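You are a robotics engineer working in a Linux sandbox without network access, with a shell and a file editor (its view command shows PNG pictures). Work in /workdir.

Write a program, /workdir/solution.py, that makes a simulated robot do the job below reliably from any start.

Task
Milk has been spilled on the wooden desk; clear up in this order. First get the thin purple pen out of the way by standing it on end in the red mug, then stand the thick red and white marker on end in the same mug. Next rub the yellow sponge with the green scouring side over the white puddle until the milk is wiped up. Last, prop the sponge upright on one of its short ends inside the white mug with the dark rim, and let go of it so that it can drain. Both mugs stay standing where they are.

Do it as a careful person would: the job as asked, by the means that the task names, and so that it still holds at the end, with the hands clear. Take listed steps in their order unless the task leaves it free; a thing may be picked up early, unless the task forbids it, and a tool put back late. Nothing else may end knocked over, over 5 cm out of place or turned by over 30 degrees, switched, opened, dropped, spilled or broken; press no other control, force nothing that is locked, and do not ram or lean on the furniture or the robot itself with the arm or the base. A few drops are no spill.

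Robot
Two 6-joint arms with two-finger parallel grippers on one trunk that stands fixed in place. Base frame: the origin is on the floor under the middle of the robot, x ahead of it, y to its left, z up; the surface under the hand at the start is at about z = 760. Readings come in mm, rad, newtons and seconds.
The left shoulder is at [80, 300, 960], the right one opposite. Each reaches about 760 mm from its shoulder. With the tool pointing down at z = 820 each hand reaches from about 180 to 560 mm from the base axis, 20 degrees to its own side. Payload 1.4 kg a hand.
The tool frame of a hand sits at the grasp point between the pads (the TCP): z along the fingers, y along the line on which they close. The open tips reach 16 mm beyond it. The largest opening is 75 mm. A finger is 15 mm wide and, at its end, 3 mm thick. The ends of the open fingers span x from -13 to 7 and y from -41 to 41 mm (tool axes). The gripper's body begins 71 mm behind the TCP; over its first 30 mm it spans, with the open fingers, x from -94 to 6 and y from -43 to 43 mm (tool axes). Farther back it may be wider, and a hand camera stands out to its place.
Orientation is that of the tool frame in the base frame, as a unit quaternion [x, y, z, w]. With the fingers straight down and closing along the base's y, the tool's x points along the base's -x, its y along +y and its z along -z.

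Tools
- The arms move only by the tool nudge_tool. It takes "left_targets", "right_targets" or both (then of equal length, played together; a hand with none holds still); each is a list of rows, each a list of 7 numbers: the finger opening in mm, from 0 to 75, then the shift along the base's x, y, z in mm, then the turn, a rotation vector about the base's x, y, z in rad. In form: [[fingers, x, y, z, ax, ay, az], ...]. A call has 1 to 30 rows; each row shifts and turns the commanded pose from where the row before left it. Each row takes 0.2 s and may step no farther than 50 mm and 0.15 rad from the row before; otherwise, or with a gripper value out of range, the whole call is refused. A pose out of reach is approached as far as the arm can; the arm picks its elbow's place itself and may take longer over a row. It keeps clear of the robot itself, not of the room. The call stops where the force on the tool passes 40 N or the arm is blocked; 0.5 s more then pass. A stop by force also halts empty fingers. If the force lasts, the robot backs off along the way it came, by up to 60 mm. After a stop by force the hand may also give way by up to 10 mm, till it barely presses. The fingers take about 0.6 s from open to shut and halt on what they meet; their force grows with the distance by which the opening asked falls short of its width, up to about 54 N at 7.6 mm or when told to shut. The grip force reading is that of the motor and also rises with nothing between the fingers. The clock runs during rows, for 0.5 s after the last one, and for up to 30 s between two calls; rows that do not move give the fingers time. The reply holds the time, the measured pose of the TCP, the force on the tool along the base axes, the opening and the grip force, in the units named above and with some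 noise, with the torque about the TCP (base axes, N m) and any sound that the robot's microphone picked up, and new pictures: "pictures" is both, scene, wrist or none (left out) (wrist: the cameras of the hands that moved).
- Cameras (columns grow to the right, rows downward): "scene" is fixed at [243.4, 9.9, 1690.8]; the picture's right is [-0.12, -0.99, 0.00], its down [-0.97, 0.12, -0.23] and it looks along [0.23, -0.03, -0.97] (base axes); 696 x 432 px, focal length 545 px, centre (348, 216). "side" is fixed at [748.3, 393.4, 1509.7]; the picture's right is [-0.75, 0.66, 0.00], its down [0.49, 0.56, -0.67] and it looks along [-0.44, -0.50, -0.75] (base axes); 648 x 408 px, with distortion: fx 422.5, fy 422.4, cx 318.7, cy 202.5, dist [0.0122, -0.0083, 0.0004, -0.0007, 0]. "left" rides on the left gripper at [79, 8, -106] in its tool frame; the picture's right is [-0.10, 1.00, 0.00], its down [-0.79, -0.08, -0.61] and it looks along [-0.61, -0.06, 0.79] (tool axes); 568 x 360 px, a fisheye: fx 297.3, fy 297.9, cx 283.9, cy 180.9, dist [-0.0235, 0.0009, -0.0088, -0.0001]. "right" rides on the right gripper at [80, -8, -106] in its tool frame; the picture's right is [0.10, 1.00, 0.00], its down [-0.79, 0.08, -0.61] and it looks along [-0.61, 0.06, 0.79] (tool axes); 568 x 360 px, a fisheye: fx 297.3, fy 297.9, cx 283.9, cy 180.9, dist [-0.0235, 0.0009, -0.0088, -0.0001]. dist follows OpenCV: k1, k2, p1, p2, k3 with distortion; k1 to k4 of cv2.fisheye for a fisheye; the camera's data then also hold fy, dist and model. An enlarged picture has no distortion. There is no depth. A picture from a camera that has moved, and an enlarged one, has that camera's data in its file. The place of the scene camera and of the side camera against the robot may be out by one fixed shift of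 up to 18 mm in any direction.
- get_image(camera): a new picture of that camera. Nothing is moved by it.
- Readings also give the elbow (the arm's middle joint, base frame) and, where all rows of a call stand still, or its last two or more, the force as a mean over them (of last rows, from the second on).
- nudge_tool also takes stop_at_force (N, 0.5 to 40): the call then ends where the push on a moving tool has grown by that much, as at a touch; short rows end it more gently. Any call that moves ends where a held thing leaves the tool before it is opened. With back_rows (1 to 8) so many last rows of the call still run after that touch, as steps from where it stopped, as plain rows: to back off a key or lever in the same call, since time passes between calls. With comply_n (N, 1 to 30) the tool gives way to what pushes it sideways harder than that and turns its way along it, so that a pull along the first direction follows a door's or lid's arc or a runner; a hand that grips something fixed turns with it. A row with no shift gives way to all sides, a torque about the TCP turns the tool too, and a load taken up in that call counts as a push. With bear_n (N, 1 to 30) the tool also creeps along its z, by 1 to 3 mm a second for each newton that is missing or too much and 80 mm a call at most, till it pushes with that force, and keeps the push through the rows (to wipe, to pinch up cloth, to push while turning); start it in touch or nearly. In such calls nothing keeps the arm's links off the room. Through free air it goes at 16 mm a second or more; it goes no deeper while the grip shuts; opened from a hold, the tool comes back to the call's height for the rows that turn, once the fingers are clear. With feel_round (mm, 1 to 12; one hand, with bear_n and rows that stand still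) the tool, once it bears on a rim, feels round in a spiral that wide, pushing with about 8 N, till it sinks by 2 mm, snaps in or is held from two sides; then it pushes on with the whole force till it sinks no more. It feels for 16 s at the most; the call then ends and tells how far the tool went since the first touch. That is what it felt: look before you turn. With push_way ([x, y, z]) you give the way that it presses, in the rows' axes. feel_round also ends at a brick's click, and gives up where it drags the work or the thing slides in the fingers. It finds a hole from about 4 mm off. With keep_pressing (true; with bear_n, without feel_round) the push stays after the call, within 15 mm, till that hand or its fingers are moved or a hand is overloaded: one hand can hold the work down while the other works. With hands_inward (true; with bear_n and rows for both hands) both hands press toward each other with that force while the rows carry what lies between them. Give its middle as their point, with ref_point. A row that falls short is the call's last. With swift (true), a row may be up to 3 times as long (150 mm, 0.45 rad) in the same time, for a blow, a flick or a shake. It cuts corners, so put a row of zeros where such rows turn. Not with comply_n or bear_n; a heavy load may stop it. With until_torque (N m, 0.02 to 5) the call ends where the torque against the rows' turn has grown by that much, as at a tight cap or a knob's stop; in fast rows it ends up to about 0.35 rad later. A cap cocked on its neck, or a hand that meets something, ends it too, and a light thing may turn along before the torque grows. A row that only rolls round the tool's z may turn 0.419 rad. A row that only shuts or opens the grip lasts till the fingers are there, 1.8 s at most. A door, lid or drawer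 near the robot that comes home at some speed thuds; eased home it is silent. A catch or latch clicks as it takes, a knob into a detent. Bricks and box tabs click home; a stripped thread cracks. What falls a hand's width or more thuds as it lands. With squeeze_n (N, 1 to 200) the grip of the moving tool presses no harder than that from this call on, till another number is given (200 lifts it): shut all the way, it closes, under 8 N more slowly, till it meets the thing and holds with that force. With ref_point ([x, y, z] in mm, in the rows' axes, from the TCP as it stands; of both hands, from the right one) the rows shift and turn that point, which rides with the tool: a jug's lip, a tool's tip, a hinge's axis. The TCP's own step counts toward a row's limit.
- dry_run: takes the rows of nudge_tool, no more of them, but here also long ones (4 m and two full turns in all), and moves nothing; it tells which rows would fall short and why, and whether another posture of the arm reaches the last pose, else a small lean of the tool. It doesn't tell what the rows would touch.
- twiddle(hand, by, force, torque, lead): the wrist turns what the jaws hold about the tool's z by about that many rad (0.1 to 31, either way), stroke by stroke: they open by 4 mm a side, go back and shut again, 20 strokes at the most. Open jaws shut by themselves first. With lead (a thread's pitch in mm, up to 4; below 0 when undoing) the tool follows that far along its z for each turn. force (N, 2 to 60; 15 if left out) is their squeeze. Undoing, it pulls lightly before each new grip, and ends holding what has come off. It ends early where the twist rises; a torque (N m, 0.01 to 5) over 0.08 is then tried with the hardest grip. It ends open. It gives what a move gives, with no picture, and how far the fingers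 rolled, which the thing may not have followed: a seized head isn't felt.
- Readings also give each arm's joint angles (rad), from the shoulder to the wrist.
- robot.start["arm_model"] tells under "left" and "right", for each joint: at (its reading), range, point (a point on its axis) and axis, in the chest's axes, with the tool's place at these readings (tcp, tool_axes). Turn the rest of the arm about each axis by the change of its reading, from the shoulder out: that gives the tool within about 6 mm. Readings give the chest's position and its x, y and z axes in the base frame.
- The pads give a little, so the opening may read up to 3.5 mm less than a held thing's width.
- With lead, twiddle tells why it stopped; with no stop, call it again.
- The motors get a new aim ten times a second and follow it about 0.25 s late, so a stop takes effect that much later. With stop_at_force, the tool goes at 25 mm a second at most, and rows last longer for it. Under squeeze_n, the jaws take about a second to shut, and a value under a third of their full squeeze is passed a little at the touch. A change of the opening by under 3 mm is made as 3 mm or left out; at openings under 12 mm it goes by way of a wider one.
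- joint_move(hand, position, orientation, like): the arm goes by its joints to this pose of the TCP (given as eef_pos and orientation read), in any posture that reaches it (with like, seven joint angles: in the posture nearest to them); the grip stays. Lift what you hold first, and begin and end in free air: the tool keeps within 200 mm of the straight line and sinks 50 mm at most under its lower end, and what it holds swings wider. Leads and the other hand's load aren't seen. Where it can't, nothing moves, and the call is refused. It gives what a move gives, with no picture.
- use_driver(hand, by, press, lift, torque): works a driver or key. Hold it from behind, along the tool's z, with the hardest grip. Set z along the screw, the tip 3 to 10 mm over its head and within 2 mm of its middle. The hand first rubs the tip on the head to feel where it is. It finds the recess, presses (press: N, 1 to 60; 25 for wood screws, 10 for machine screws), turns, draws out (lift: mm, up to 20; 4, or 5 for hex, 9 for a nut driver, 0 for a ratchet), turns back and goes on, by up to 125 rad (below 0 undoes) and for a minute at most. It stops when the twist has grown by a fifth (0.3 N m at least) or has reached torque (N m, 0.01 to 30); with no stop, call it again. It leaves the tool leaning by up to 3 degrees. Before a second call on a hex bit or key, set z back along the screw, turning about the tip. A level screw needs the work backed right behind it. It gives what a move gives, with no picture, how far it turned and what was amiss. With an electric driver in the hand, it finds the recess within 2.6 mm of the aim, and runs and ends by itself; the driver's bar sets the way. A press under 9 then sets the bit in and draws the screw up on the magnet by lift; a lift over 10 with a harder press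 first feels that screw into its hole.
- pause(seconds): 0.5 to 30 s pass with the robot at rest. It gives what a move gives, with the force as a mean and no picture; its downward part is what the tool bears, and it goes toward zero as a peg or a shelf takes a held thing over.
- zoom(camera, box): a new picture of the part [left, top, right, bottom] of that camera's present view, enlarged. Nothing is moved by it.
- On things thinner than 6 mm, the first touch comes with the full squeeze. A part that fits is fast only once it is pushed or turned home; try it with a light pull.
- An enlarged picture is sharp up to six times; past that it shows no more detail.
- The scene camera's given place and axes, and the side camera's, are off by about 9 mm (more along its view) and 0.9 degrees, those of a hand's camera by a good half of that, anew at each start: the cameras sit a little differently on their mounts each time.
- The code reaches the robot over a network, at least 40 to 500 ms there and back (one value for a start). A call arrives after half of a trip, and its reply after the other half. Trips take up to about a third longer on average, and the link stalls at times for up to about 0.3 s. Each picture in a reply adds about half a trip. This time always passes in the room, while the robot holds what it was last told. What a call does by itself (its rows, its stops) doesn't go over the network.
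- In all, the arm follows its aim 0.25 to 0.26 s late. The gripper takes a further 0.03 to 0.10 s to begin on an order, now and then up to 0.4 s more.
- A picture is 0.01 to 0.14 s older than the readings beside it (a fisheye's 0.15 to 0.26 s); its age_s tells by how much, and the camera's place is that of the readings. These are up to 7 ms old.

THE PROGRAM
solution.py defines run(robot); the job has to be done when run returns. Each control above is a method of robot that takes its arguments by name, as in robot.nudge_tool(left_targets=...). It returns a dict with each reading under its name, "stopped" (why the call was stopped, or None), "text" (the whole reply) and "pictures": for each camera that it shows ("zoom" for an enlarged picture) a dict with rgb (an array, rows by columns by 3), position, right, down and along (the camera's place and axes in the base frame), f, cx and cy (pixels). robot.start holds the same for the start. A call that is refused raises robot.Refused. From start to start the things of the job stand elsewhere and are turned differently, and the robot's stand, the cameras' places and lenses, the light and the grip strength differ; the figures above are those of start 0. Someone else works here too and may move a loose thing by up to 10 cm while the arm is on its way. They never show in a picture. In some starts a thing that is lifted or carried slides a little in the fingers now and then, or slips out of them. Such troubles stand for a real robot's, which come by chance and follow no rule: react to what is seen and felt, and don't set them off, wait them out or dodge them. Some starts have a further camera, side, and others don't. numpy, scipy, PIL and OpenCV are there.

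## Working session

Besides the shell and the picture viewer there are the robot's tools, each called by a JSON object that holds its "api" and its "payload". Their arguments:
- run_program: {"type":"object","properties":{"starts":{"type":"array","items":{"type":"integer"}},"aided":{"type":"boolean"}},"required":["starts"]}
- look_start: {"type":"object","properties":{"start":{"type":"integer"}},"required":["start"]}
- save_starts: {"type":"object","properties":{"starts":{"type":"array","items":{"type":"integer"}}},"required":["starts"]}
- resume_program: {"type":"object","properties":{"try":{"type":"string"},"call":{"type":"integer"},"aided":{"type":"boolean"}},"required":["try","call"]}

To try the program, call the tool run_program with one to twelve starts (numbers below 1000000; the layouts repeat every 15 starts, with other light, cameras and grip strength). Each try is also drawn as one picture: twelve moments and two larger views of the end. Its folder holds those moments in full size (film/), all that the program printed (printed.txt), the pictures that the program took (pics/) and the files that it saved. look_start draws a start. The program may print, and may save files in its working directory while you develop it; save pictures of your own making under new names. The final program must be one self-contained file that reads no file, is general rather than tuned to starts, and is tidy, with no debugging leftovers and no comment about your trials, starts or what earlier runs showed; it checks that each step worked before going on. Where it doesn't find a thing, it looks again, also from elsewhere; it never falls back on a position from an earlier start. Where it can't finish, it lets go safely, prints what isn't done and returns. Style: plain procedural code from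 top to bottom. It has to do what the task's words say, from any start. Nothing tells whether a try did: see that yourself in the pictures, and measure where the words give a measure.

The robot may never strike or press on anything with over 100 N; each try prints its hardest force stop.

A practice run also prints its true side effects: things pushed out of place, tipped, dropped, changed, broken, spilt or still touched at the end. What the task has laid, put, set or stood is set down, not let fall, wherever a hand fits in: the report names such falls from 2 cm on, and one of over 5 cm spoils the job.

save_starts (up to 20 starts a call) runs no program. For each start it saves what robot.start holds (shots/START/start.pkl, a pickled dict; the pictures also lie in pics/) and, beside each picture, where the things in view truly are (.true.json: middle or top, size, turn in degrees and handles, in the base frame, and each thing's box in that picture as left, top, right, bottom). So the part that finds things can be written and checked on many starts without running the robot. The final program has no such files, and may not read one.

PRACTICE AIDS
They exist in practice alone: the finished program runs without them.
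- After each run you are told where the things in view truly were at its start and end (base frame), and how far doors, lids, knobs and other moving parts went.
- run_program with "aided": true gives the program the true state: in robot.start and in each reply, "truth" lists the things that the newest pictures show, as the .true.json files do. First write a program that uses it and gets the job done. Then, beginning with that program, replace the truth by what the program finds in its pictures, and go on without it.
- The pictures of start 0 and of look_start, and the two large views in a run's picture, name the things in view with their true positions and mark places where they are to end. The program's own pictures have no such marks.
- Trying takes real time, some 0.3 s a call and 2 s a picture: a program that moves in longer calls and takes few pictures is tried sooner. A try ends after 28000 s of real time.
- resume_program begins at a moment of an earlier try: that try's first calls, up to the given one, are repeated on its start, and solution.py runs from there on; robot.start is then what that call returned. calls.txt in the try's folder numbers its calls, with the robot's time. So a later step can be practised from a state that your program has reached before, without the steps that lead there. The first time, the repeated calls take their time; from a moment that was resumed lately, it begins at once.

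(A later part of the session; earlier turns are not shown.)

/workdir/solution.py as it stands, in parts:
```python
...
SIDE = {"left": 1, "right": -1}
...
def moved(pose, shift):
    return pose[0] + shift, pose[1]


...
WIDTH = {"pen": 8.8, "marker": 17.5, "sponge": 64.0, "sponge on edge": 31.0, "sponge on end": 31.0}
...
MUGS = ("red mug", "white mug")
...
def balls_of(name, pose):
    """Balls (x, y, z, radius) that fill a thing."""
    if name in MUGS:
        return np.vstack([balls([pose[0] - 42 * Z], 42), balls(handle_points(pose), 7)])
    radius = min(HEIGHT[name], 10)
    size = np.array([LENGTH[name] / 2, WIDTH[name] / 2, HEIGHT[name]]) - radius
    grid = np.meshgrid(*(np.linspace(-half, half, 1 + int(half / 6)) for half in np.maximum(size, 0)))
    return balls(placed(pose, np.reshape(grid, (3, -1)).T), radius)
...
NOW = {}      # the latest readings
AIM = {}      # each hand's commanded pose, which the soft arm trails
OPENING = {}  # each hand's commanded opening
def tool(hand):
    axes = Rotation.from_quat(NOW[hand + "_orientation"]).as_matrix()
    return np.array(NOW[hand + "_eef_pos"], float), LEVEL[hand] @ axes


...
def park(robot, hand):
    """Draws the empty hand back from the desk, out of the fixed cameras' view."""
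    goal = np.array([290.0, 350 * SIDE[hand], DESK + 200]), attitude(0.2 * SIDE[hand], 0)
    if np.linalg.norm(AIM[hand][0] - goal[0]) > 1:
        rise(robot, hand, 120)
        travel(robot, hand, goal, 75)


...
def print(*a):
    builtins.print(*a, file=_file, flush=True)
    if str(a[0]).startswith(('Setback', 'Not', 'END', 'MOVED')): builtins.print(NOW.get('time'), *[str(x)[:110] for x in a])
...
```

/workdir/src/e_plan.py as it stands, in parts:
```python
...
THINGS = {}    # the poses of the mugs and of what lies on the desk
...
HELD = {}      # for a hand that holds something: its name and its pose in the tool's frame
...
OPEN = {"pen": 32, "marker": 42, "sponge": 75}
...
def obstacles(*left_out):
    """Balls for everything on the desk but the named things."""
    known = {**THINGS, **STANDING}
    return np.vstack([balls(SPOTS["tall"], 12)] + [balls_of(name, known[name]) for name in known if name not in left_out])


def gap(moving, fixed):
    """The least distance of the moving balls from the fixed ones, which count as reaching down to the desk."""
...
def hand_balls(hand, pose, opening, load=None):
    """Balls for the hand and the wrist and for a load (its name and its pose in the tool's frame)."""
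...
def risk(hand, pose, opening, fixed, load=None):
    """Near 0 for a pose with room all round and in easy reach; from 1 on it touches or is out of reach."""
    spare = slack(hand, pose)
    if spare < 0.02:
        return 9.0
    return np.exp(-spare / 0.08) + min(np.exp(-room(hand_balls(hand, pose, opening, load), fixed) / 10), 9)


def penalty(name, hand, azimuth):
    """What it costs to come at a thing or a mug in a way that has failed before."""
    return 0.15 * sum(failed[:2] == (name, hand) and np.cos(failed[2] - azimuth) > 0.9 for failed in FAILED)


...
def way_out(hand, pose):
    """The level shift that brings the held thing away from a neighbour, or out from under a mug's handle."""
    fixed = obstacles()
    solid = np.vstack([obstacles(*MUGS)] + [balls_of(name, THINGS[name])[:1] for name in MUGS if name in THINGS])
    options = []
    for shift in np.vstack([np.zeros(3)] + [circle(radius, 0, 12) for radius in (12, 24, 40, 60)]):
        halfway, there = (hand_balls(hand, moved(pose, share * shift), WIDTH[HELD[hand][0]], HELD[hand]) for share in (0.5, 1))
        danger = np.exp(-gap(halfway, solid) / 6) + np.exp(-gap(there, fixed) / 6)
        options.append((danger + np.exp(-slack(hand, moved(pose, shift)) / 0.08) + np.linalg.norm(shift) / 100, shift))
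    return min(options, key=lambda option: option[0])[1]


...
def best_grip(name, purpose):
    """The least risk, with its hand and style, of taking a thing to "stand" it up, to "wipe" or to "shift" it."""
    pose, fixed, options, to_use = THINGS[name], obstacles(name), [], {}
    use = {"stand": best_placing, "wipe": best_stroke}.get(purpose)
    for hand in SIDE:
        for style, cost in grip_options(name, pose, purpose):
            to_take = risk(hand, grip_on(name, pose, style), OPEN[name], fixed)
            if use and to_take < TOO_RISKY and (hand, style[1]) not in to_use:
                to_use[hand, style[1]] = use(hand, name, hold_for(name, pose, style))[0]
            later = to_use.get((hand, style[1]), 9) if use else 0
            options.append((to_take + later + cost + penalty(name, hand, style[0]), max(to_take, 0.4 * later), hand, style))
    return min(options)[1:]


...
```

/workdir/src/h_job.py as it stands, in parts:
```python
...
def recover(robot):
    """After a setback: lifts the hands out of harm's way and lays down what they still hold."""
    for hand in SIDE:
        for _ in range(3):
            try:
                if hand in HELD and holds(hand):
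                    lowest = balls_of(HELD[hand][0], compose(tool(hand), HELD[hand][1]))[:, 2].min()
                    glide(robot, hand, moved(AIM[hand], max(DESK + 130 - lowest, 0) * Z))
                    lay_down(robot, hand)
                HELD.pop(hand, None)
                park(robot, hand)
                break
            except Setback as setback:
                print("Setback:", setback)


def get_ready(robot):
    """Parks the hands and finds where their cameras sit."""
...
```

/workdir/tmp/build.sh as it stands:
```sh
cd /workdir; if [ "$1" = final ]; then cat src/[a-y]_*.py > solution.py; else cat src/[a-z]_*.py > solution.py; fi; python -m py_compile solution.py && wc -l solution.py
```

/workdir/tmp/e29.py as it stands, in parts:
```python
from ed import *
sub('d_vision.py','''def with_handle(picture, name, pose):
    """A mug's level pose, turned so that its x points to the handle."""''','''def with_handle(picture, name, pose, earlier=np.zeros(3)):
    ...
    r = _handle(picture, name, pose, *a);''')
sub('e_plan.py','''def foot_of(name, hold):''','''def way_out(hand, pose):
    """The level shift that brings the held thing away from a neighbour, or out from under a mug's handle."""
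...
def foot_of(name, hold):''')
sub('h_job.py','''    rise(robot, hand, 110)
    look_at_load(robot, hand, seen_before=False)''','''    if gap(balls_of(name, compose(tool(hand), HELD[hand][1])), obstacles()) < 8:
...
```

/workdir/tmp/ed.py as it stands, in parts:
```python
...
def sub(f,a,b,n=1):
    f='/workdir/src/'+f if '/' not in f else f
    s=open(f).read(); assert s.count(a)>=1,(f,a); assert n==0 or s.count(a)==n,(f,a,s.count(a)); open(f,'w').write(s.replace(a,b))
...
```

```bash
cd /workdir/tmp; ls ../runs | tail -3; python p.py 020_start41 18 30 | cut -c1-170; grep -E "milk left|PLAN" ../runs/020_start41/log.txt | cut -c1-120
```

```text
019_start59
019_start61
020_start41
18 t=41.0 l pick_up/straddle_rod/touch_down/glide n=4 [437.7 -31.4 779.1] lag [-3. 0.3 6.2] Fz 2.2 o 32.4 0.1 
19 t=42.6 l pick_up/straddle_rod/touch_down/glide n=4 [437.8 -31.3 778.8] lag [-2.9 0.4 11.9] Fz 4.0 o 32.4 0.0 
20 t=43.8 l pick_up/straddle_rod/touch_down/glide n=2 [437.5 -31.6 779. ] lag [-3.2 0.1 6.1] Fz 3.2 o 32.4 0.0 
21 t=45.4 l pick_up/straddle_rod/set_fingers n=1 [439. -32.4 778.8] lag [-1.7 -0.7 5.9] Fz 2.2 o 17.6 0.0 
22 t=46.6 l pick_up/straddle_rod/glide n=2 [438.9 -32.6 778.4] lag [-1.8 -0.9 6.6] Fz 2.2 o 17.6 0.1 
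23 t=48.0 l pick_up/set_fingers n=1 [441.1 -35.7 779.2] lag [0.4 -4. 7.4] Fz 0.9 o 7.8 29.2 
     TRUE pen [486, -26, 766] 
24 t=49.5 l pick_up/glide n=3 [440.5 -34.6 779.4] lag [-0.2 -2.9 -2.4] Fz -0.8 o 7.8 29.0 
     TRUE pen [485, -25, 765] 
25 t=51.8 l pick_up/glide n=6 [419.2 -66.2 785.2] lag [-1.5 0.2 3.4] Fz 0.8 o 7.8 28.9 
     TRUE pen [465, -56, 770] 1
26 t=53.4 l pick_up/rise/glide n=4 [417.1 -64.5 861.1] lag [-3.6 1.9 -8.9] Fz -3.0 o 7.8 28.4 
     TRUE pen [461, -56, 844] 2 mug [492, 12, 807] 
 [8] held pen q=0.70 [-27.4 -0.4 44.2] foot [-76.2 -0.6 87.1] pitch 48.7
SIDE pen 0.15 (-144, [-0.11, 0.07, 0.99], array([0., 0., 0.]), 'release', np.float64(3.0))
28 t=59.3 l come/travel n=22 [400.8 -9. 1027.1] lag [-1.5 1.3 6.2] Fz 0.0 o 7.8 28.8 
     TRUE pen [400, -14, 975] 73
 [9] held pen q=0.69 [-29.1 -0.1 42. ] foot [-80.3 0.7 82. ] pitch 52.1
 [9] q=0.80 there [496.3 25.8 862. ] level [-1.2 -2.8]
     TRUE pen [399, -14, 975] 73
 [10] held pen q=0.69 [-29.1 -0.1 42. ] foot [-80.3 0.7 82. ] pitch 52.1
SIDE pen 0.18 (-144, [-0.11, 0.07, 0.99], array([0., 0., 0.]), 'release', np.float64(3.0))
PLAN pen stand 0.31 left [ 8.5 40.1  5.7] (20, 0) cpu 0.2
PLAN marker stand 0.24 left [-86.5  40.1   0. ] (20, 0) cpu 2.1
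PLAN sponge wipe 0.09 right [-1.7 28.6  0. ] (43.0, 8) cpu 0.2
      milk left 0.0
PLAN sponge stand 0.13 right [346.8  40.1   0. ] (14, 4) cpu 0.2
```

```bash
cd /workdir; bash tmp/build.sh final; python - <<'E'
import ast,re
s=open('solution.py').read(); t=ast.parse(s)
print('max line',max(len(l) for l in s.split('\n')), 'lines >125:',sum(len(l)>125 for l in s.split('\n')))
names=[n.name for n in t.body if isinstance(n,(ast.FunctionDef,ast.ClassDef))]+[x.id for n in t.body if isinstance(n,ast.Assign) for tt in n.targets for x in ast.walk(tt) if isinstance(x,ast.Name)]
print('unused',[n for n in names if len(re.findall(r'\b'+n+r'\b',s))<2])
print([l for l in s.split('\n') if re.search(r'open\(|pickle|truth|print\(|debug|trial|start \d',l)])
print(repr(s[-120:]))
E
python -m pyflakes solution.py 2>&1 | head
```

```text
1519 solution.py
max line 127 lines >125: 2
unused []
['        trials = np.stack(np.meshgrid(steps, steps), -1).reshape(-1, 1, 2)', '            pixels, normals = project(picture, points[free]) + trials, normals[free]', '            misses.append(trials[np.tanh(contrast / 0.8).sum(1).argmax(), 0])', '                print("Setback:", setback)', '                print("Not all that is needed can be found.")', '            print("Setback:", setback)', '        print("Not done:", words)']
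't("Setback:", setback)\n            recover(robot)\n    for words, _ in left_to_do():\n        print("Not done:", words)\n\n\n'
python3.13: No module named pyflakes
```

```bash
cd /workdir/tmp; cat > e30.py <<'E'
from ed import *
sub('d_vision.py','trials','offsets',0)
sub('h_job.py','''            except Setback as setback:
                print("Setback:", setback)


def get_ready''','''            except (Setback, robot.Refused) as setback:
                print("Setback:", setback)


def get_ready''')
sub('h_job.py','''    for hand in SIDE:
        AIM[hand], OPENING[hand] = tool(hand), 75
    for hand in SIDE:
        park(robot, hand)
        NOW.update''','''    for hand in SIDE:
        AIM[hand], OPENING[hand] = tool(hand), 75
    recover(robot)
    for hand in SIDE:
        NOW.update''')
sub('h_job.py','''        except Setback as setback:
            print("Setback:", setback)
            recover(robot)''','''        except (Setback, robot.Refused) as setback:
            print("Setback:", setback)
            recover(robot)''')
sub('h_job.py','"""After a setback: lifts the hands out of harm\'s way and lays down what they still hold."""','"""Lays down what the hands still hold and parks them, out of harm\'s way."""')
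sub('e_plan.py','''        halfway, there = (hand_balls(hand, moved(pose, share * shift), WIDTH[HELD[hand][0]], HELD[hand]) for share in (0.5, 1))
''','''        halfway, there = (hand_balls(hand, moved(pose, share * shift), width, HELD[hand]) for share in (0.5, 1))
''')
sub('e_plan.py','''    fixed = obstacles()
    solid = np.vstack([obstacles(*MUGS)] + [balls_of(name, THINGS[name])[:1] for name in MUGS if name in THINGS])
    options = []
''','''    fixed, width, options = obstacles(), WIDTH[HELD[hand][0]], []
    solid = np.vstack([obstacles(*MUGS)] + [balls_of(name, THINGS[name])[:1] for name in MUGS if name in THINGS])
''')
E
python e30.py
cat > build.sh <<'E'
cd /workdir; if [ "$1" = final ]; then cat src/[a-y]_*.py; else cat src/[a-z]_*.py; fi | python -c "
import sys,re; print(re.sub(r'\n{4,}','\n\n\n',sys.stdin.read()).rstrip())" > solution.py; python -m py_compile solution.py && wc -l solution.py
E
bash build.sh; awk 'length>122' ../solution.py | head -8 | cut -c1-140; sed -n '/^def get_ready/,/^def left_to_do/p' ../solution.py
```

```text
1600 solution.py
        shift += np.linalg.lstsq(np.vstack([*slopes, 0.15 * np.eye(3)]), np.r_[np.ravel(misses), -0.15 * shift], rcond=None)[0]
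    stride = np.linalg.norm(pixels[:, -1] - pixels[:, 0], axis=1) * np.linalg.norm(rim - eye) / picture["f"] / len(heights)
        fits.append((scores[best], (feet[best] + axes[best] * length / 2, np.c_[axis, side, np.cross(axis, side)]), shown))
                total += risk(hand, pose, OPEN[name], fixed) + np.exp(-gap(hand_balls(hand, pose, WIDTH[name]), inside) / 8)
            options.append((to_take + later + cost + penalty(name, hand, style[0]), max(to_take, 0.4 * later), hand, style))
    if str(a[0]).startswith(('Setback', 'Not', 'END', 'MOVED')): builtins.print(NOW.get('time'), *[str(x)[:110] for x in a])
    run, prepare, locate, look_at_load, best_grip, best_placing, standing_rod, standing_sponge, with_handle, milk_left, survey)
    LOG.append({'picture': {**picture, 'rgb': cv2.imencode('.png', picture['rgb'])[1]}, 'hiding': list(hiding), 'fits': [], 'where': _where(
def get_ready(robot):
    """Parks the hands and finds where their cameras sit."""
    NOW.update(robot.start)
    SPOTS.update({kind: np.zeros((0, 3)) for kind in ("tall", "puddle", "milk", "desk")}, origin=np.zeros(3))
    for hand in SIDE:
        AIM[hand], OPENING[hand] = tool(hand), 75
    recover(robot)
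    for hand in SIDE:
        NOW.update(robot.get_image(camera=hand))
        pictures = [robot.start["pictures"][hand], NOW["pictures"][hand]]
        CAMERA_SHIFT[hand] = camera_shift(pictures, tool(hand), NOW[hand + "_opening"])


def left_to_do():
```

```bash
cd /workdir/tmp; cat > e31.py <<'E'
from ed import *
sub('d_vision.py','''        shift += np.linalg.lstsq(np.vstack([*slopes, 0.15 * np.eye(3)]), np.r_[np.ravel(misses), -0.15 * shift], rcond=None)[0]
''','''        slopes, misses = np.vstack([*slopes, 0.15 * np.eye(3)]), np.r_[np.ravel(misses), -0.15 * shift]
        shift += np.linalg.lstsq(slopes, misses, rcond=None)[0]
''')
sub('d_vision.py','''    stride = np.linalg.norm(pixels[:, -1] - pixels[:, 0], axis=1) * np.linalg.norm(rim - eye) / picture["f"] / len(heights)
''','''    mm_per_pixel = np.linalg.norm(rim - eye) / picture["f"]
    stride = np.linalg.norm(pixels[:, -1] - pixels[:, 0], axis=1) * mm_per_pixel / len(heights)
''')
sub('d_vision.py','''        fits.append((scores[best], (feet[best] + axes[best] * length / 2, np.c_[axis, side, np.cross(axis, side)]), shown))
''','''        pose = feet[best] + axes[best] * length / 2, np.c_[axis, side, np.cross(axis, side)]
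        fits.append((scores[best], pose, shown))
''')
sub('e_plan.py','''                total += risk(hand, pose, OPEN[name], fixed) + np.exp(-gap(hand_balls(hand, pose, WIDTH[name]), inside) / 8)
''','''                total += risk(hand, pose, OPEN[name], fixed)
                total += np.exp(-gap(hand_balls(hand, pose, WIDTH[name]), inside) / 8)
''')
sub('e_plan.py','''            options.append((to_take + later + cost + penalty(name, hand, style[0]), max(to_take, 0.4 * later), hand, style))
''','''            total = to_take + later + cost + penalty(name, hand, style[0])
            options.append((total, max(to_take, 0.4 * later), hand, style))
''')
E
python e31.py; bash build.sh; awk 'length>120' ../src/[a-y]_*.py | cut -c1-130
```

```text
1605 solution.py
    return np.vstack([balls(SPOTS["tall"], 12)] + [balls_of(name, known[name]) for name in known if name not in left_out])
        best = max(((placed(pose, point) - axes @ point, axes) for axes in turns), key=lambda option: slack(hand, option))
    """The least risk with which the hand rubs the held sponge round the milk, how far off its middle, and the heading."""
        if quality > sure and hidden_share(view, name, pose) < 0.45 and (np.linalg.norm(shift) > least or in_plain_view):
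```

{"api": "run_program", "payload": {"starts": [50,51,52,54,55,56,57,58,60,62,63,64], "aided": true}}

```text
start 50: the program ran to its end; ended at 310 s after 203 calls; force stops 0; side effects: none; picture: runs/021_start50/film.png
truly, at the start (base frame, mm): pen middle [453.0, 19.0, 765.0], turned -11.0 degrees; mug middle [514.0, 128.0, 807.0], turned -59.0 degrees; marker pen middle [402.0, 225.0, 769.0], turned 81.0 degrees; sponge middle [531.0, -55.0, 776.0]; enamel mug middle [464.0, -195.0, 800.0], turned 157.0 degrees; dust cloth middle [487.0, -396.0, 761.0], its own corners [[383.0, -496.0, 761.0], [581.0, -500.0, 762.0], [585.0, -302.0, 762.0], [391.0, -297.0, 762.0]], 100% lying open; step six button middle [563.0, 316.0, 800.0], slid to -0.0 (shut 0.0, open 3.0); step seven button middle [563.0, 280.0, 800.0], slid to -0.0 (shut 0.0, open 3.0); step five button middle [563.0, 352.0, 800.0], slid to -0.0 (shut 0.0, open 3.0); step eight button middle [563.0, 244.0, 800.0], slid to -0.0 (shut 0.0, open 3.0); step four button middle [563.0, 388.0, 800.0], slid to -0.0 (shut 0.0, open 3.0); step three button middle [563.0, 424.0, 800.0], slid to -0.0 (shut 0.0, open 3.0); tap tempo button middle [619.0, 370.0, 808.0], slid to -0.0 (shut 0.0, open 3.0); step two button middle [563.0, 460.0, 800.0], slid to -0.0 (shut 0.0, open 3.0); pattern clear button middle [619.0, 420.0, 808.0], slid to -0.0 (shut 0.0, open 3.0); drum machine middle [625.0, 370.0, 790.0], turned -90.0 degrees
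truly, at the end (base frame, mm): pen middle [488.0, 155.0, 829.0], turned -34.0 degrees; mug middle [514.0, 128.0, 807.0], turned -59.0 degrees; marker pen middle [508.0, 126.0, 834.0], turned 42.0 degrees; sponge middle [478.0, -203.0, 811.0]; enamel mug middle [464.0, -195.0, 800.0], turned 157.0 degrees; dust cloth middle [487.0, -396.0, 761.0], its own corners [[383.0, -496.0, 761.0], [581.0, -500.0, 762.0], [585.0, -302.0, 762.0], [391.0, -297.0, 762.0]], 100% lying open; step five button middle [563.0, 352.0, 800.0], slid to -0.0 (shut 0.0, open 3.0); step six button middle [563.0, 316.0, 800.0], slid to -0.0 (shut 0.0, open 3.0); step four button middle [563.0, 388.0, 800.0], slid to -0.0 (shut 0.0, open 3.0); step seven button middle [563.0, 280.0, 800.0], slid to -0.0 (shut 0.0, open 3.0); step three button middle [563.0, 424.0, 800.0], slid to -0.0 (shut 0.0, open 3.0); step eight button middle [563.0, 244.0, 800.0], slid to -0.0 (shut 0.0, open 3.0); step two button middle [563.0, 460.0, 800.0], slid to -0.0 (shut 0.0, open 3.0); step one button middle [563.0, 496.0, 800.0], slid to -0.0 (shut 0.0, open 3.0); tap tempo button middle [619.0, 370.0, 808.0], slid to -0.0 (shut 0.0, open 3.0); pattern clear button middle [619.0, 420.0, 808.0], slid to -0.0 (shut 0.0, open 3.0)
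truly, parts that move: step six button slides from 0 (shut) to 3 (open) mm: -0 at the start, -0 to -0 on the way, -0 at the end; step seven button slides from 0 (shut) to 3 (open) mm: -0 at the start, -0 to -0 on the way, -0 at the end; step five button slides from 0 (shut) to 3 (open) mm: -0 at the start, -0 to -0 on the way, -0 at the end; step eight button slides from 0 (shut) to 3 (open) mm: -0 at the start, -0 to -0 on the way, -0 at the end; step four button slides from 0 (shut) to 3 (open) mm: -0 at the start, -0 to -0 on the way, -0 at the end; step three button slides from 0 (shut) to 3 (open) mm: -0 at the start, -0 to -0 on the way, -0 at the end; tap tempo button slides from 0 (shut) to 3 (open) mm: -0 at the start, -0 to -0 on the way, -0 at the end; step two button slides from 0 (shut) to 3 (open) mm: -0 at the start, -0 to -0 on the way, -0 at the end
306.2 END

start 51: the program ran to its end; ended at 231 s after 189 calls; force stops 0; side effects: none; picture: runs/021_start51/film.png
truly, at the start (base frame, mm): pen middle [501.0, -16.0, 765.0], turned 15.0 degrees; mug middle [548.0, 70.0, 807.0], turned 0.0 degrees; marker pen middle [430.0, 227.0, 769.0], turned 129.0 degrees; sponge middle [548.0, -128.0, 776.0]; enamel mug middle [518.0, -270.0, 800.0], turned -153.0 degrees; step five button middle [563.0, 302.0, 800.0], slid to -0.0 (shut 0.0, open 3.0); step four button middle [563.0, 338.0, 800.0], slid to -0.0 (shut 0.0, open 3.0); step six button middle [563.0, 266.0, 800.0], slid to -0.0 (shut 0.0, open 3.0); step three button middle [563.0, 374.0, 800.0], slid to -0.0 (shut 0.0, open 3.0); step seven button middle [563.0, 230.0, 800.0], slid to -0.0 (shut 0.0, open 3.0); dust cloth middle [487.0, -446.0, 761.0], its own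 corners [[383.0, -546.0, 761.0], [581.0, -550.0, 762.0], [585.0, -352.0, 762.0], [391.0, -347.0, 762.0]], 100% lying open; step two button middle [563.0, 410.0, 800.0], slid to -0.0 (shut 0.0, open 3.0); step eight button middle [563.0, 194.0, 800.0], slid to -0.0 (shut 0.0, open 3.0); step one button middle [563.0, 446.0, 800.0], slid to -0.0 (shut 0.0, open 3.0); tap tempo button middle [619.0, 320.0, 808.0], slid to -0.0 (shut 0.0, open 3.0); pattern clear button middle [619.0, 370.0, 808.0], slid to -0.0 (shut 0.0, open 3.0)
truly, at the end (base frame, mm): pen middle [509.0, 68.0, 830.0], turned 11.0 degrees; mug middle [548.0, 70.0, 807.0], turned 0.0 degrees; marker pen middle [523.0, 75.0, 828.0], turned 165.0 degrees; sponge middle [531.0, -266.0, 811.0]; enamel mug middle [514.0, -271.0, 800.0], turned -158.0 degrees; dust cloth middle [487.0, -446.0, 761.0], its own corners [[383.0, -546.0, 761.0], [581.0, -550.0, 762.0], [585.0, -352.0, 762.0], [391.0, -347.0, 762.0]], 100% lying open; step four button middle [563.0, 338.0, 800.0], slid to -0.0 (shut 0.0, open 3.0); step three button middle [563.0, 374.0, 800.0], slid to -0.0 (shut 0.0, open 3.0); step five button middle [563.0, 302.0, 800.0], slid to -0.0 (shut 0.0, open 3.0); step two button middle [563.0, 410.0, 800.0], slid to -0.0 (shut 0.0, open 3.0); step six button middle [563.0, 266.0, 800.0], slid to -0.0 (shut 0.0, open 3.0); step one button middle [563.0, 446.0, 800.0], slid to -0.0 (shut 0.0, open 3.0); step seven button middle [563.0, 230.0, 800.0], slid to -0.0 (shut 0.0, open 3.0); step eight button middle [563.0, 194.0, 800.0], slid to -0.0 (shut 0.0, open 3.0); pattern clear button middle [619.0, 370.0, 808.0], slid to -0.0 (shut 0.0, open 3.0); tap tempo button middle [619.0, 320.0, 808.0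], slid to -0.0 (shut 0.0, open 3.0)
truly, parts that move: step five button slides from 0 (shut) to 3 (open) mm: -0 at the start, -0 to -0 on the way, -0 at the end; step four button slides from 0 (shut) to 3 (open) mm: -0 at the start, -0 to -0 on the way, -0 at the end; step six button slides from 0 (shut) to 3 (open) mm: -0 at the start, -0 to -0 on the way, -0 at the end; step three button slides from 0 (shut) to 3 (open) mm: -0 at the start, -0 to -0 on the way, -0 at the end; step seven button slides from 0 (shut) to 3 (open) mm: -0 at the start, -0 to -0 on the way, -0 at the end; step two button slides from 0 (shut) to 3 (open) mm: -0 at the start, -0 to -0 on the way, -0 at the end; step eight button slides from 0 (shut) to 3 (open) mm: -0 at the start, -0 to -0 on the way, -0 at the end; step one button slides from 0 (shut) to 3 (open) mm: -0 at the start, -0 to -0 on the way, -0 at the end
228.9 END

start 52: the program ran to its end; ended at 270 s after 206 calls; force stops 0; side effects: none; picture: runs/021_start52/film.png
truly, at the start (base frame, mm): pen middle [495.0, -20.0, 765.0], turned 0.0 degrees; mug middle [514.0, 65.0, 807.0], turned -150.0 degrees; marker pen middle [367.0, 180.0, 769.0], turned 100.0 degrees; sponge middle [540.0, -110.0, 776.0]; enamel mug middle [463.0, -268.0, 800.0], turned -64.0 degrees; step five button middle [563.0, 302.0, 800.0], slid to -0.0 (shut 0.0, open 3.0); step six button middle [563.0, 266.0, 800.0], slid to -0.0 (shut 0.0, open 3.0); step four button middle [563.0, 338.0, 800.0], slid to -0.0 (shut 0.0, open 3.0); step seven button middle [563.0, 230.0, 800.0], slid to -0.0 (shut 0.0, open 3.0); step three button middle [563.0, 374.0, 800.0], slid to -0.0 (shut 0.0, open 3.0); dust cloth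 middle [487.0, -446.0, 761.0], its own corners [[383.0, -546.0, 761.0], [581.0, -550.0, 762.0], [585.0, -352.0, 762.0], [391.0, -347.0, 762.0]], 100% lying open; step eight button middle [563.0, 194.0, 800.0], slid to -0.0 (shut 0.0, open 3.0); step two button middle [563.0, 410.0, 800.0], slid to -0.0 (shut 0.0, open 3.0); tap tempo button middle [619.0, 320.0, 808.0], slid to -0.0 (shut 0.0, open 3.0); step one button middle [563.0, 446.0, 800.0], slid to -0.0 (shut 0.0, open 3.0); pattern clear button middle [619.0, 370.0, 808.0], slid to -0.0 (shut 0.0, open 3.0)
truly, at the end (base frame, mm): pen middle [515.0, 89.0, 829.0], turned -50.0 degrees; mug middle [514.0, 65.0, 807.0], turned -150.0 degrees; marker pen middle [512.0, 75.0, 832.0], turned 136.0 degrees; sponge middle [454.0, -253.0, 811.0]; enamel mug middle [463.0, -268.0, 800.0], turned -64.0 degrees; dust cloth middle [487.0, -446.0, 761.0], its own corners [[383.0, -546.0, 761.0], [581.0, -550.0, 762.0], [585.0, -352.0, 762.0], [391.0, -347.0, 762.0]], 100% lying open; step four button middle [563.0, 338.0, 800.0], slid to -0.0 (shut 0.0, open 3.0); step three button middle [563.0, 374.0, 800.0], slid to -0.0 (shut 0.0, open 3.0); step five button middle [563.0, 302.0, 800.0], slid to -0.0 (shut 0.0, open 3.0); step two button middle [563.0, 410.0, 800.0], slid to -0.0 (shut 0.0, open 3.0); step six button middle [563.0, 266.0, 800.0], slid to -0.0 (shut 0.0, open 3.0); step one button middle [563.0, 446.0, 800.0], slid to -0.0 (shut 0.0, open 3.0); step seven button middle [563.0, 230.0, 800.0], slid to -0.0 (shut 0.0, open 3.0); step eight button middle [563.0, 194.0, 800.0], slid to -0.0 (shut 0.0, open 3.0); pattern clear button middle [619.0, 370.0, 808.0], slid to -0.0 (shut 0.0, open 3.0);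 tap tempo button middle [619.0, 320.0, 808.0], slid to -0.0 (shut 0.0, open 3.0)
truly, parts that move: step five button slides from 0 (shut) to 3 (open) mm: -0 at the start, -0 to -0 on the way, -0 at the end; step six button slides from 0 (shut) to 3 (open) mm: -0 at the start, -0 to -0 on the way, -0 at the end; step four button slides from 0 (shut) to 3 (open) mm: -0 at the start, -0 to -0 on the way, -0 at the end; step seven button slides from 0 (shut) to 3 (open) mm: -0 at the start, -0 to -0 on the way, -0 at the end; step three button slides from 0 (shut) to 3 (open) mm: -0 at the start, -0 to -0 on the way, -0 at the end; step eight button slides from 0 (shut) to 3 (open) mm: -0 at the start, -0 to -0 on the way, -0 at the end; step two button slides from 0 (shut) to 3 (open) mm: -0 at the start, -0 to -0 on the way, -0 at the end; tap tempo button slides from 0 (shut) to 3 (open) mm: -0 at the start, -0 to -0 on the way, -0 at the end
71.5 Setback: the marker is moved
267.2 END

start 54: the program ran to its end; ended at 234 s after 205 calls; force stops 1, the hardest at 40 N; side effects: none; picture: runs/021_start54/film.png
truly, at the start (base frame, mm): pen middle [515.0, 43.0, 765.0], turned 3.0 degrees; mug middle [548.0, 120.0, 807.0], turned 0.0 degrees; marker pen middle [438.0, 250.0, 769.0], turned 134.0 degrees; sponge middle [540.0, -60.0, 776.0]; enamel mug middle [542.0, -180.0, 800.0], turned -170.0 degrees; dust cloth middle [487.0, -396.0, 761.0], its own corners [[383.0, -496.0, 761.0], [581.0, -500.0, 762.0], [585.0, -302.0, 762.0], [391.0, -297.0, 762.0]], 100% lying open; step seven button middle [563.0, 280.0, 800.0], slid to -0.0 (shut 0.0, open 3.0); step six button middle [563.0, 316.0, 800.0], slid to -0.0 (shut 0.0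, open 3.0); step eight button middle [563.0, 244.0, 800.0], slid to -0.0 (shut 0.0, open 3.0); step five button middle [563.0, 352.0, 800.0], slid to -0.0 (shut 0.0, open 3.0); step four button middle [563.0, 388.0, 800.0], slid to -0.0 (shut 0.0, open 3.0); step three button middle [563.0, 424.0, 800.0], slid to -0.0 (shut 0.0, open 3.0); tap tempo button middle [619.0, 370.0, 808.0], slid to -0.0 (shut 0.0, open 3.0); step two button middle [563.0, 460.0, 800.0], slid to -0.0 (shut 0.0, open 3.0); pattern clear button middle [619.0, 420.0, 808.0], slid to -0.0 (shut 0.0, open 3.0); drum machine middle [625.0, 370.0, 790.0], turned -90.0 degrees
truly, at the end (base frame, mm): pen middle [454.0, 122.0, 829.0], turned -32.0 degrees; mug middle [490.0, 115.0, 807.0], turned 0.0 degrees; marker pen middle [481.0, 137.0, 834.0], turned -83.0 degrees; sponge middle [557.0, -179.0, 811.0]; enamel mug middle [541.0, -180.0, 800.0], turned -171.0 degrees; dust cloth middle [487.0, -396.0, 761.0], its own corners [[383.0, -496.0, 761.0], [581.0, -500.0, 762.0], [585.0, -302.0, 762.0], [391.0, -297.0, 762.0]], 100% lying open; step five button middle [563.0, 352.0, 800.0], slid to -0.0 (shut 0.0, open 3.0); step six button middle [563.0, 316.0, 800.0], slid to -0.0 (shut 0.0, open 3.0); step four button middle [563.0, 388.0, 800.0], slid to -0.0 (shut 0.0, open 3.0); step seven button middle [563.0, 280.0, 800.0], slid to -0.0 (shut 0.0, open 3.0); step three button middle [563.0, 424.0, 800.0], slid to -0.0 (shut 0.0, open 3.0); step eight button middle [563.0, 244.0, 800.0], slid to -0.0 (shut 0.0, open 3.0); step two button middle [563.0, 460.0, 800.0], slid to -0.0 (shut 0.0, open 3.0); step one button middle [563.0, 496.0, 800.0], slid to -0.0 (shut 0.0, open 3.0); tap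 tempo button middle [619.0, 370.0, 808.0], slid to -0.0 (shut 0.0, open 3.0); pattern clear button middle [619.0, 420.0, 808.0], slid to -0.0 (shut 0.0, open 3.0)
truly, parts that move: step seven button slides from 0 (shut) to 3 (open) mm: -0 at the start, -0 to -0 on the way, -0 at the end; step six button slides from 0 (shut) to 3 (open) mm: -0 at the start, -0 to -0 on the way, -0 at the end; step eight button slides from 0 (shut) to 3 (open) mm: -0 at the start, -0 to -0 on the way, -0 at the end; step five button slides from 0 (shut) to 3 (open) mm: -0 at the start, -0 to -0 on the way, -0 at the end; step four button slides from 0 (shut) to 3 (open) mm: -0 at the start, -0 to -0 on the way, -0 at the end; step three button slides from 0 (shut) to 3 (open) mm: -0 at the start, -0 to -0 on the way, -0 at the end; tap tempo button slides from 0 (shut) to 3 (open) mm: -0 at the start, -0 to -0 on the way, -0 at the end; step two button slides from 0 (shut) to 3 (open) mm: -0 at the start, -0 to -0 on the way, -0 at the end
9.5 MOVED red mug [-59.9  -6.2   0. ]
9.5 Setback: there is no room for the hand at the pen
158.5 Setback: the right hand was stopped: stopped in row 3 (right hand): the force on the tool passed its limit at 40 N (the
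231.9 END

start 55: the program ran to its end; ended at 341 s after 204 calls; force stops 0; side effects: none; picture: runs/021_start55/film.png
truly, at the start (base frame, mm): pen middle [487.0, 11.0, 765.0], turned 175.0 degrees; mug middle [555.0, 108.0, 807.0], turned 102.0 degrees; marker pen middle [395.0, 197.0, 769.0], turned -93.0 degrees; sponge middle [528.0, -65.0, 776.0]; enamel mug middle [457.0, -203.0, 800.0], turned 54.0 degrees; dust cloth middle [487.0, -396.0, 761.0], its own corners [[383.0, -496.0, 761.0], [581.0, -500.0, 762.0], [585.0, -302.0, 762.0], [391.0, -297.0, 762.0]], 100% lying open; step six button middle [563.0, 316.0, 800.0], slid to -0.0 (shut 0.0, open 3.0); step seven button middle [563.0, 280.0, 800.0], slid to -0.0 (shut 0.0, open 3.0); step five button middle [563.0, 352.0, 800.0], slid to -0.0 (shut 0.0, open 3.0); step eight button middle [563.0, 244.0, 800.0], slid to -0.0 (shut 0.0, open 3.0); step four button middle [563.0, 388.0, 800.0], slid to -0.0 (shut 0.0, open 3.0); step three button middle [563.0, 424.0, 800.0], slid to -0.0 (shut 0.0, open 3.0); tap tempo button middle [619.0, 370.0, 808.0], slid to -0.0 (shut 0.0, open 3.0); step two button middle [563.0, 460.0, 800.0], slid to -0.0 (shut 0.0, open 3.0); pattern clear button middle [619.0, 420.0, 808.0], slid to -0.0 (shut 0.0, open 3.0); drum machine middle [625.0, 370.0, 790.0], turned -90.0 degrees
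truly, at the end (base frame, mm): pen middle [540.0, 86.0, 828.0], turned -172.0 degrees; mug middle [555.0, 108.0, 807.0], turned 102.0 degrees; marker pen middle [552.0, 97.0, 829.0], turned -9.0 degrees; sponge middle [448.0, -218.0, 811.0]; enamel mug middle [457.0, -203.0, 800.0], turned 54.0 degrees; dust cloth middle [487.0, -396.0, 761.0], its own corners [[383.0, -496.0, 761.0], [581.0, -500.0, 762.0], [585.0, -302.0, 762.0], [391.0, -297.0, 762.0]], 100% lying open; step five button middle [563.0, 352.0, 800.0], slid to -0.0 (shut 0.0, open 3.0); step six button middle [563.0, 316.0, 800.0], slid to -0.0 (shut 0.0, open 3.0); step four button middle [563.0, 388.0, 800.0], slid to -0.0 (shut 0.0, open 3.0); step seven button middle [563.0, 280.0, 800.0], slid to -0.0 (shut 0.0, open 3.0); step three button middle [563.0, 424.0, 800.0], slid to -0.0 (shut 0.0, open 3.0); step eight button middle [563.0, 244.0, 800.0], slid to -0.0 (shut 0.0, open 3.0); step two button middle [563.0, 460.0, 800.0], slid to -0.0 (shut 0.0, open 3.0); step one button middle [563.0, 496.0, 800.0], slid to -0.0 (shut 0.0, open 3.0); tap tempo button middle [619.0, 370.0, 808.0], slid to -0.0 (shut 0.0, open 3.0); pattern clear button middle [619.0, 420.0, 808.0], slid to -0.0 (shut 0.0, open 3.0)
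truly, parts that move: step six button slides from 0 (shut) to 3 (open) mm: -0 at the start, -0 to -0 on the way, -0 at the end; step seven button slides from 0 (shut) to 3 (open) mm: -0 at the start, -0 to -0 on the way, -0 at the end; step five button slides from 0 (shut) to 3 (open) mm: -0 at the start, -0 to -0 on the way, -0 at the end; step eight button slides from 0 (shut) to 3 (open) mm: -0 at the start, -0 to -0 on the way, -0 at the end; step four button slides from 0 (shut) to 3 (open) mm: -0 at the start, -0 to -0 on the way, -0 at the end; step three button slides from 0 (shut) to 3 (open) mm: -0 at the start, -0 to -0 on the way, -0 at the end; tap tempo button slides from 0 (shut) to 3 (open) mm: -0 at the start, -0 to -0 on the way, -0 at the end; step two button slides from 0 (shut) to 3 (open) mm: -0 at the start, -0 to -0 on the way, -0 at the end
92.7 Setback: the marker is moved
336.6 END

start 56: the program ran to its end; ended at 282 s after 194 calls; force stops 0; side effects: none; picture: runs/021_start56/film.png
truly, at the start (base frame, mm): pen middle [485.0, -25.0, 765.0], turned 12.0 degrees; mug middle [515.0, 73.0, 807.0], turned -98.0 degrees; marker pen middle [416.0, 103.0, 769.0], turned 95.0 degrees; sponge middle [556.0, -102.0, 776.0]; enamel mug middle [532.0, -271.0, 800.0], turned 160.0 degrees; step five button middle [563.0, 302.0, 800.0], slid to -0.0 (shut 0.0, open 3.0); step four button middle [563.0, 338.0, 800.0], slid to -0.0 (shut 0.0, open 3.0); step six button middle [563.0, 266.0, 800.0], slid to -0.0 (shut 0.0, open 3.0); step three button middle [563.0, 374.0, 800.0], slid to -0.0 (shut 0.0, open 3.0); step seven button middle [563.0, 230.0, 800.0], slid to -0.0 (shut 0.0, open 3.0); dust cloth middle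 [487.0, -446.0, 761.0], its own corners [[383.0, -546.0, 761.0], [581.0, -550.0, 762.0], [585.0, -352.0, 762.0], [391.0, -347.0, 762.0]], 100% lying open; step two button middle [563.0, 410.0, 800.0], slid to -0.0 (shut 0.0, open 3.0); step eight button middle [563.0, 194.0, 800.0], slid to -0.0 (shut 0.0, open 3.0); tap tempo button middle [619.0, 320.0, 808.0], slid to -0.0 (shut 0.0, open 3.0); pattern clear button middle [619.0, 370.0, 808.0], slid to -0.0 (shut 0.0, open 3.0); drum machine middle [625.0, 320.0, 790.0], turned -90.0 degrees
truly, at the end (base frame, mm): pen middle [497.0, 88.0, 829.0], turned 6.0 degrees; mug middle [515.0, 73.0, 807.0], turned -98.0 degrees; marker pen middle [507.0, 103.0, 831.0], turned 153.0 degrees; sponge middle [547.0, -278.0, 811.0]; enamel mug middle [531.0, -271.0, 800.0], turned 158.0 degrees; dust cloth middle [487.0, -446.0, 761.0], its own corners [[383.0, -546.0, 761.0], [581.0, -550.0, 762.0], [585.0, -352.0, 762.0], [391.0, -347.0, 762.0]], 100% lying open; step four button middle [563.0, 338.0, 800.0], slid to -0.0 (shut 0.0, open 3.0); step three button middle [563.0, 374.0, 800.0], slid to -0.0 (shut 0.0, open 3.0); step five button middle [563.0, 302.0, 800.0], slid to -0.0 (shut 0.0, open 3.0); step two button middle [563.0, 410.0, 800.0], slid to -0.0 (shut 0.0, open 3.0); step six button middle [563.0, 266.0, 800.0], slid to -0.0 (shut 0.0, open 3.0); step one button middle [563.0, 446.0, 800.0], slid to -0.0 (shut 0.0, open 3.0); step seven button middle [563.0, 230.0, 800.0], slid to -0.0 (shut 0.0, open 3.0); step eight button middle [563.0, 194.0, 800.0], slid to -0.0 (shut 0.0, open 3.0); pattern clear button middle [619.0, 370.0, 808.0], slid to -0.0 (shut 0.0, open 3.0); tap tempo button middle [619.0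, 320.0, 808.0], slid to -0.0 (shut 0.0, open 3.0)
truly, parts that move: step five button slides from 0 (shut) to 3 (open) mm: -0 at the start, -0 to -0 on the way, -0 at the end; step four button slides from 0 (shut) to 3 (open) mm: -0 at the start, -0 to -0 on the way, -0 at the end; step six button slides from 0 (shut) to 3 (open) mm: -0 at the start, -0 to -0 on the way, -0 at the end; step three button slides from 0 (shut) to 3 (open) mm: -0 at the start, -0 to -0 on the way, -0 at the end; step seven button slides from 0 (shut) to 3 (open) mm: -0 at the start, -0 to -0 on the way, -0 at the end; step two button slides from 0 (shut) to 3 (open) mm: -0 at the start, -0 to -0 on the way, -0 at the end; step eight button slides from 0 (shut) to 3 (open) mm: -0 at the start, -0 to -0 on the way, -0 at the end; tap tempo button slides from 0 (shut) to 3 (open) mm: -0 at the start, -0 to -0 on the way, -0 at the end
278.3 END

start 57: the program ran to its end; ended at 305 s after 208 calls; force stops 0; side effects: none; picture: runs/021_start57/film.png
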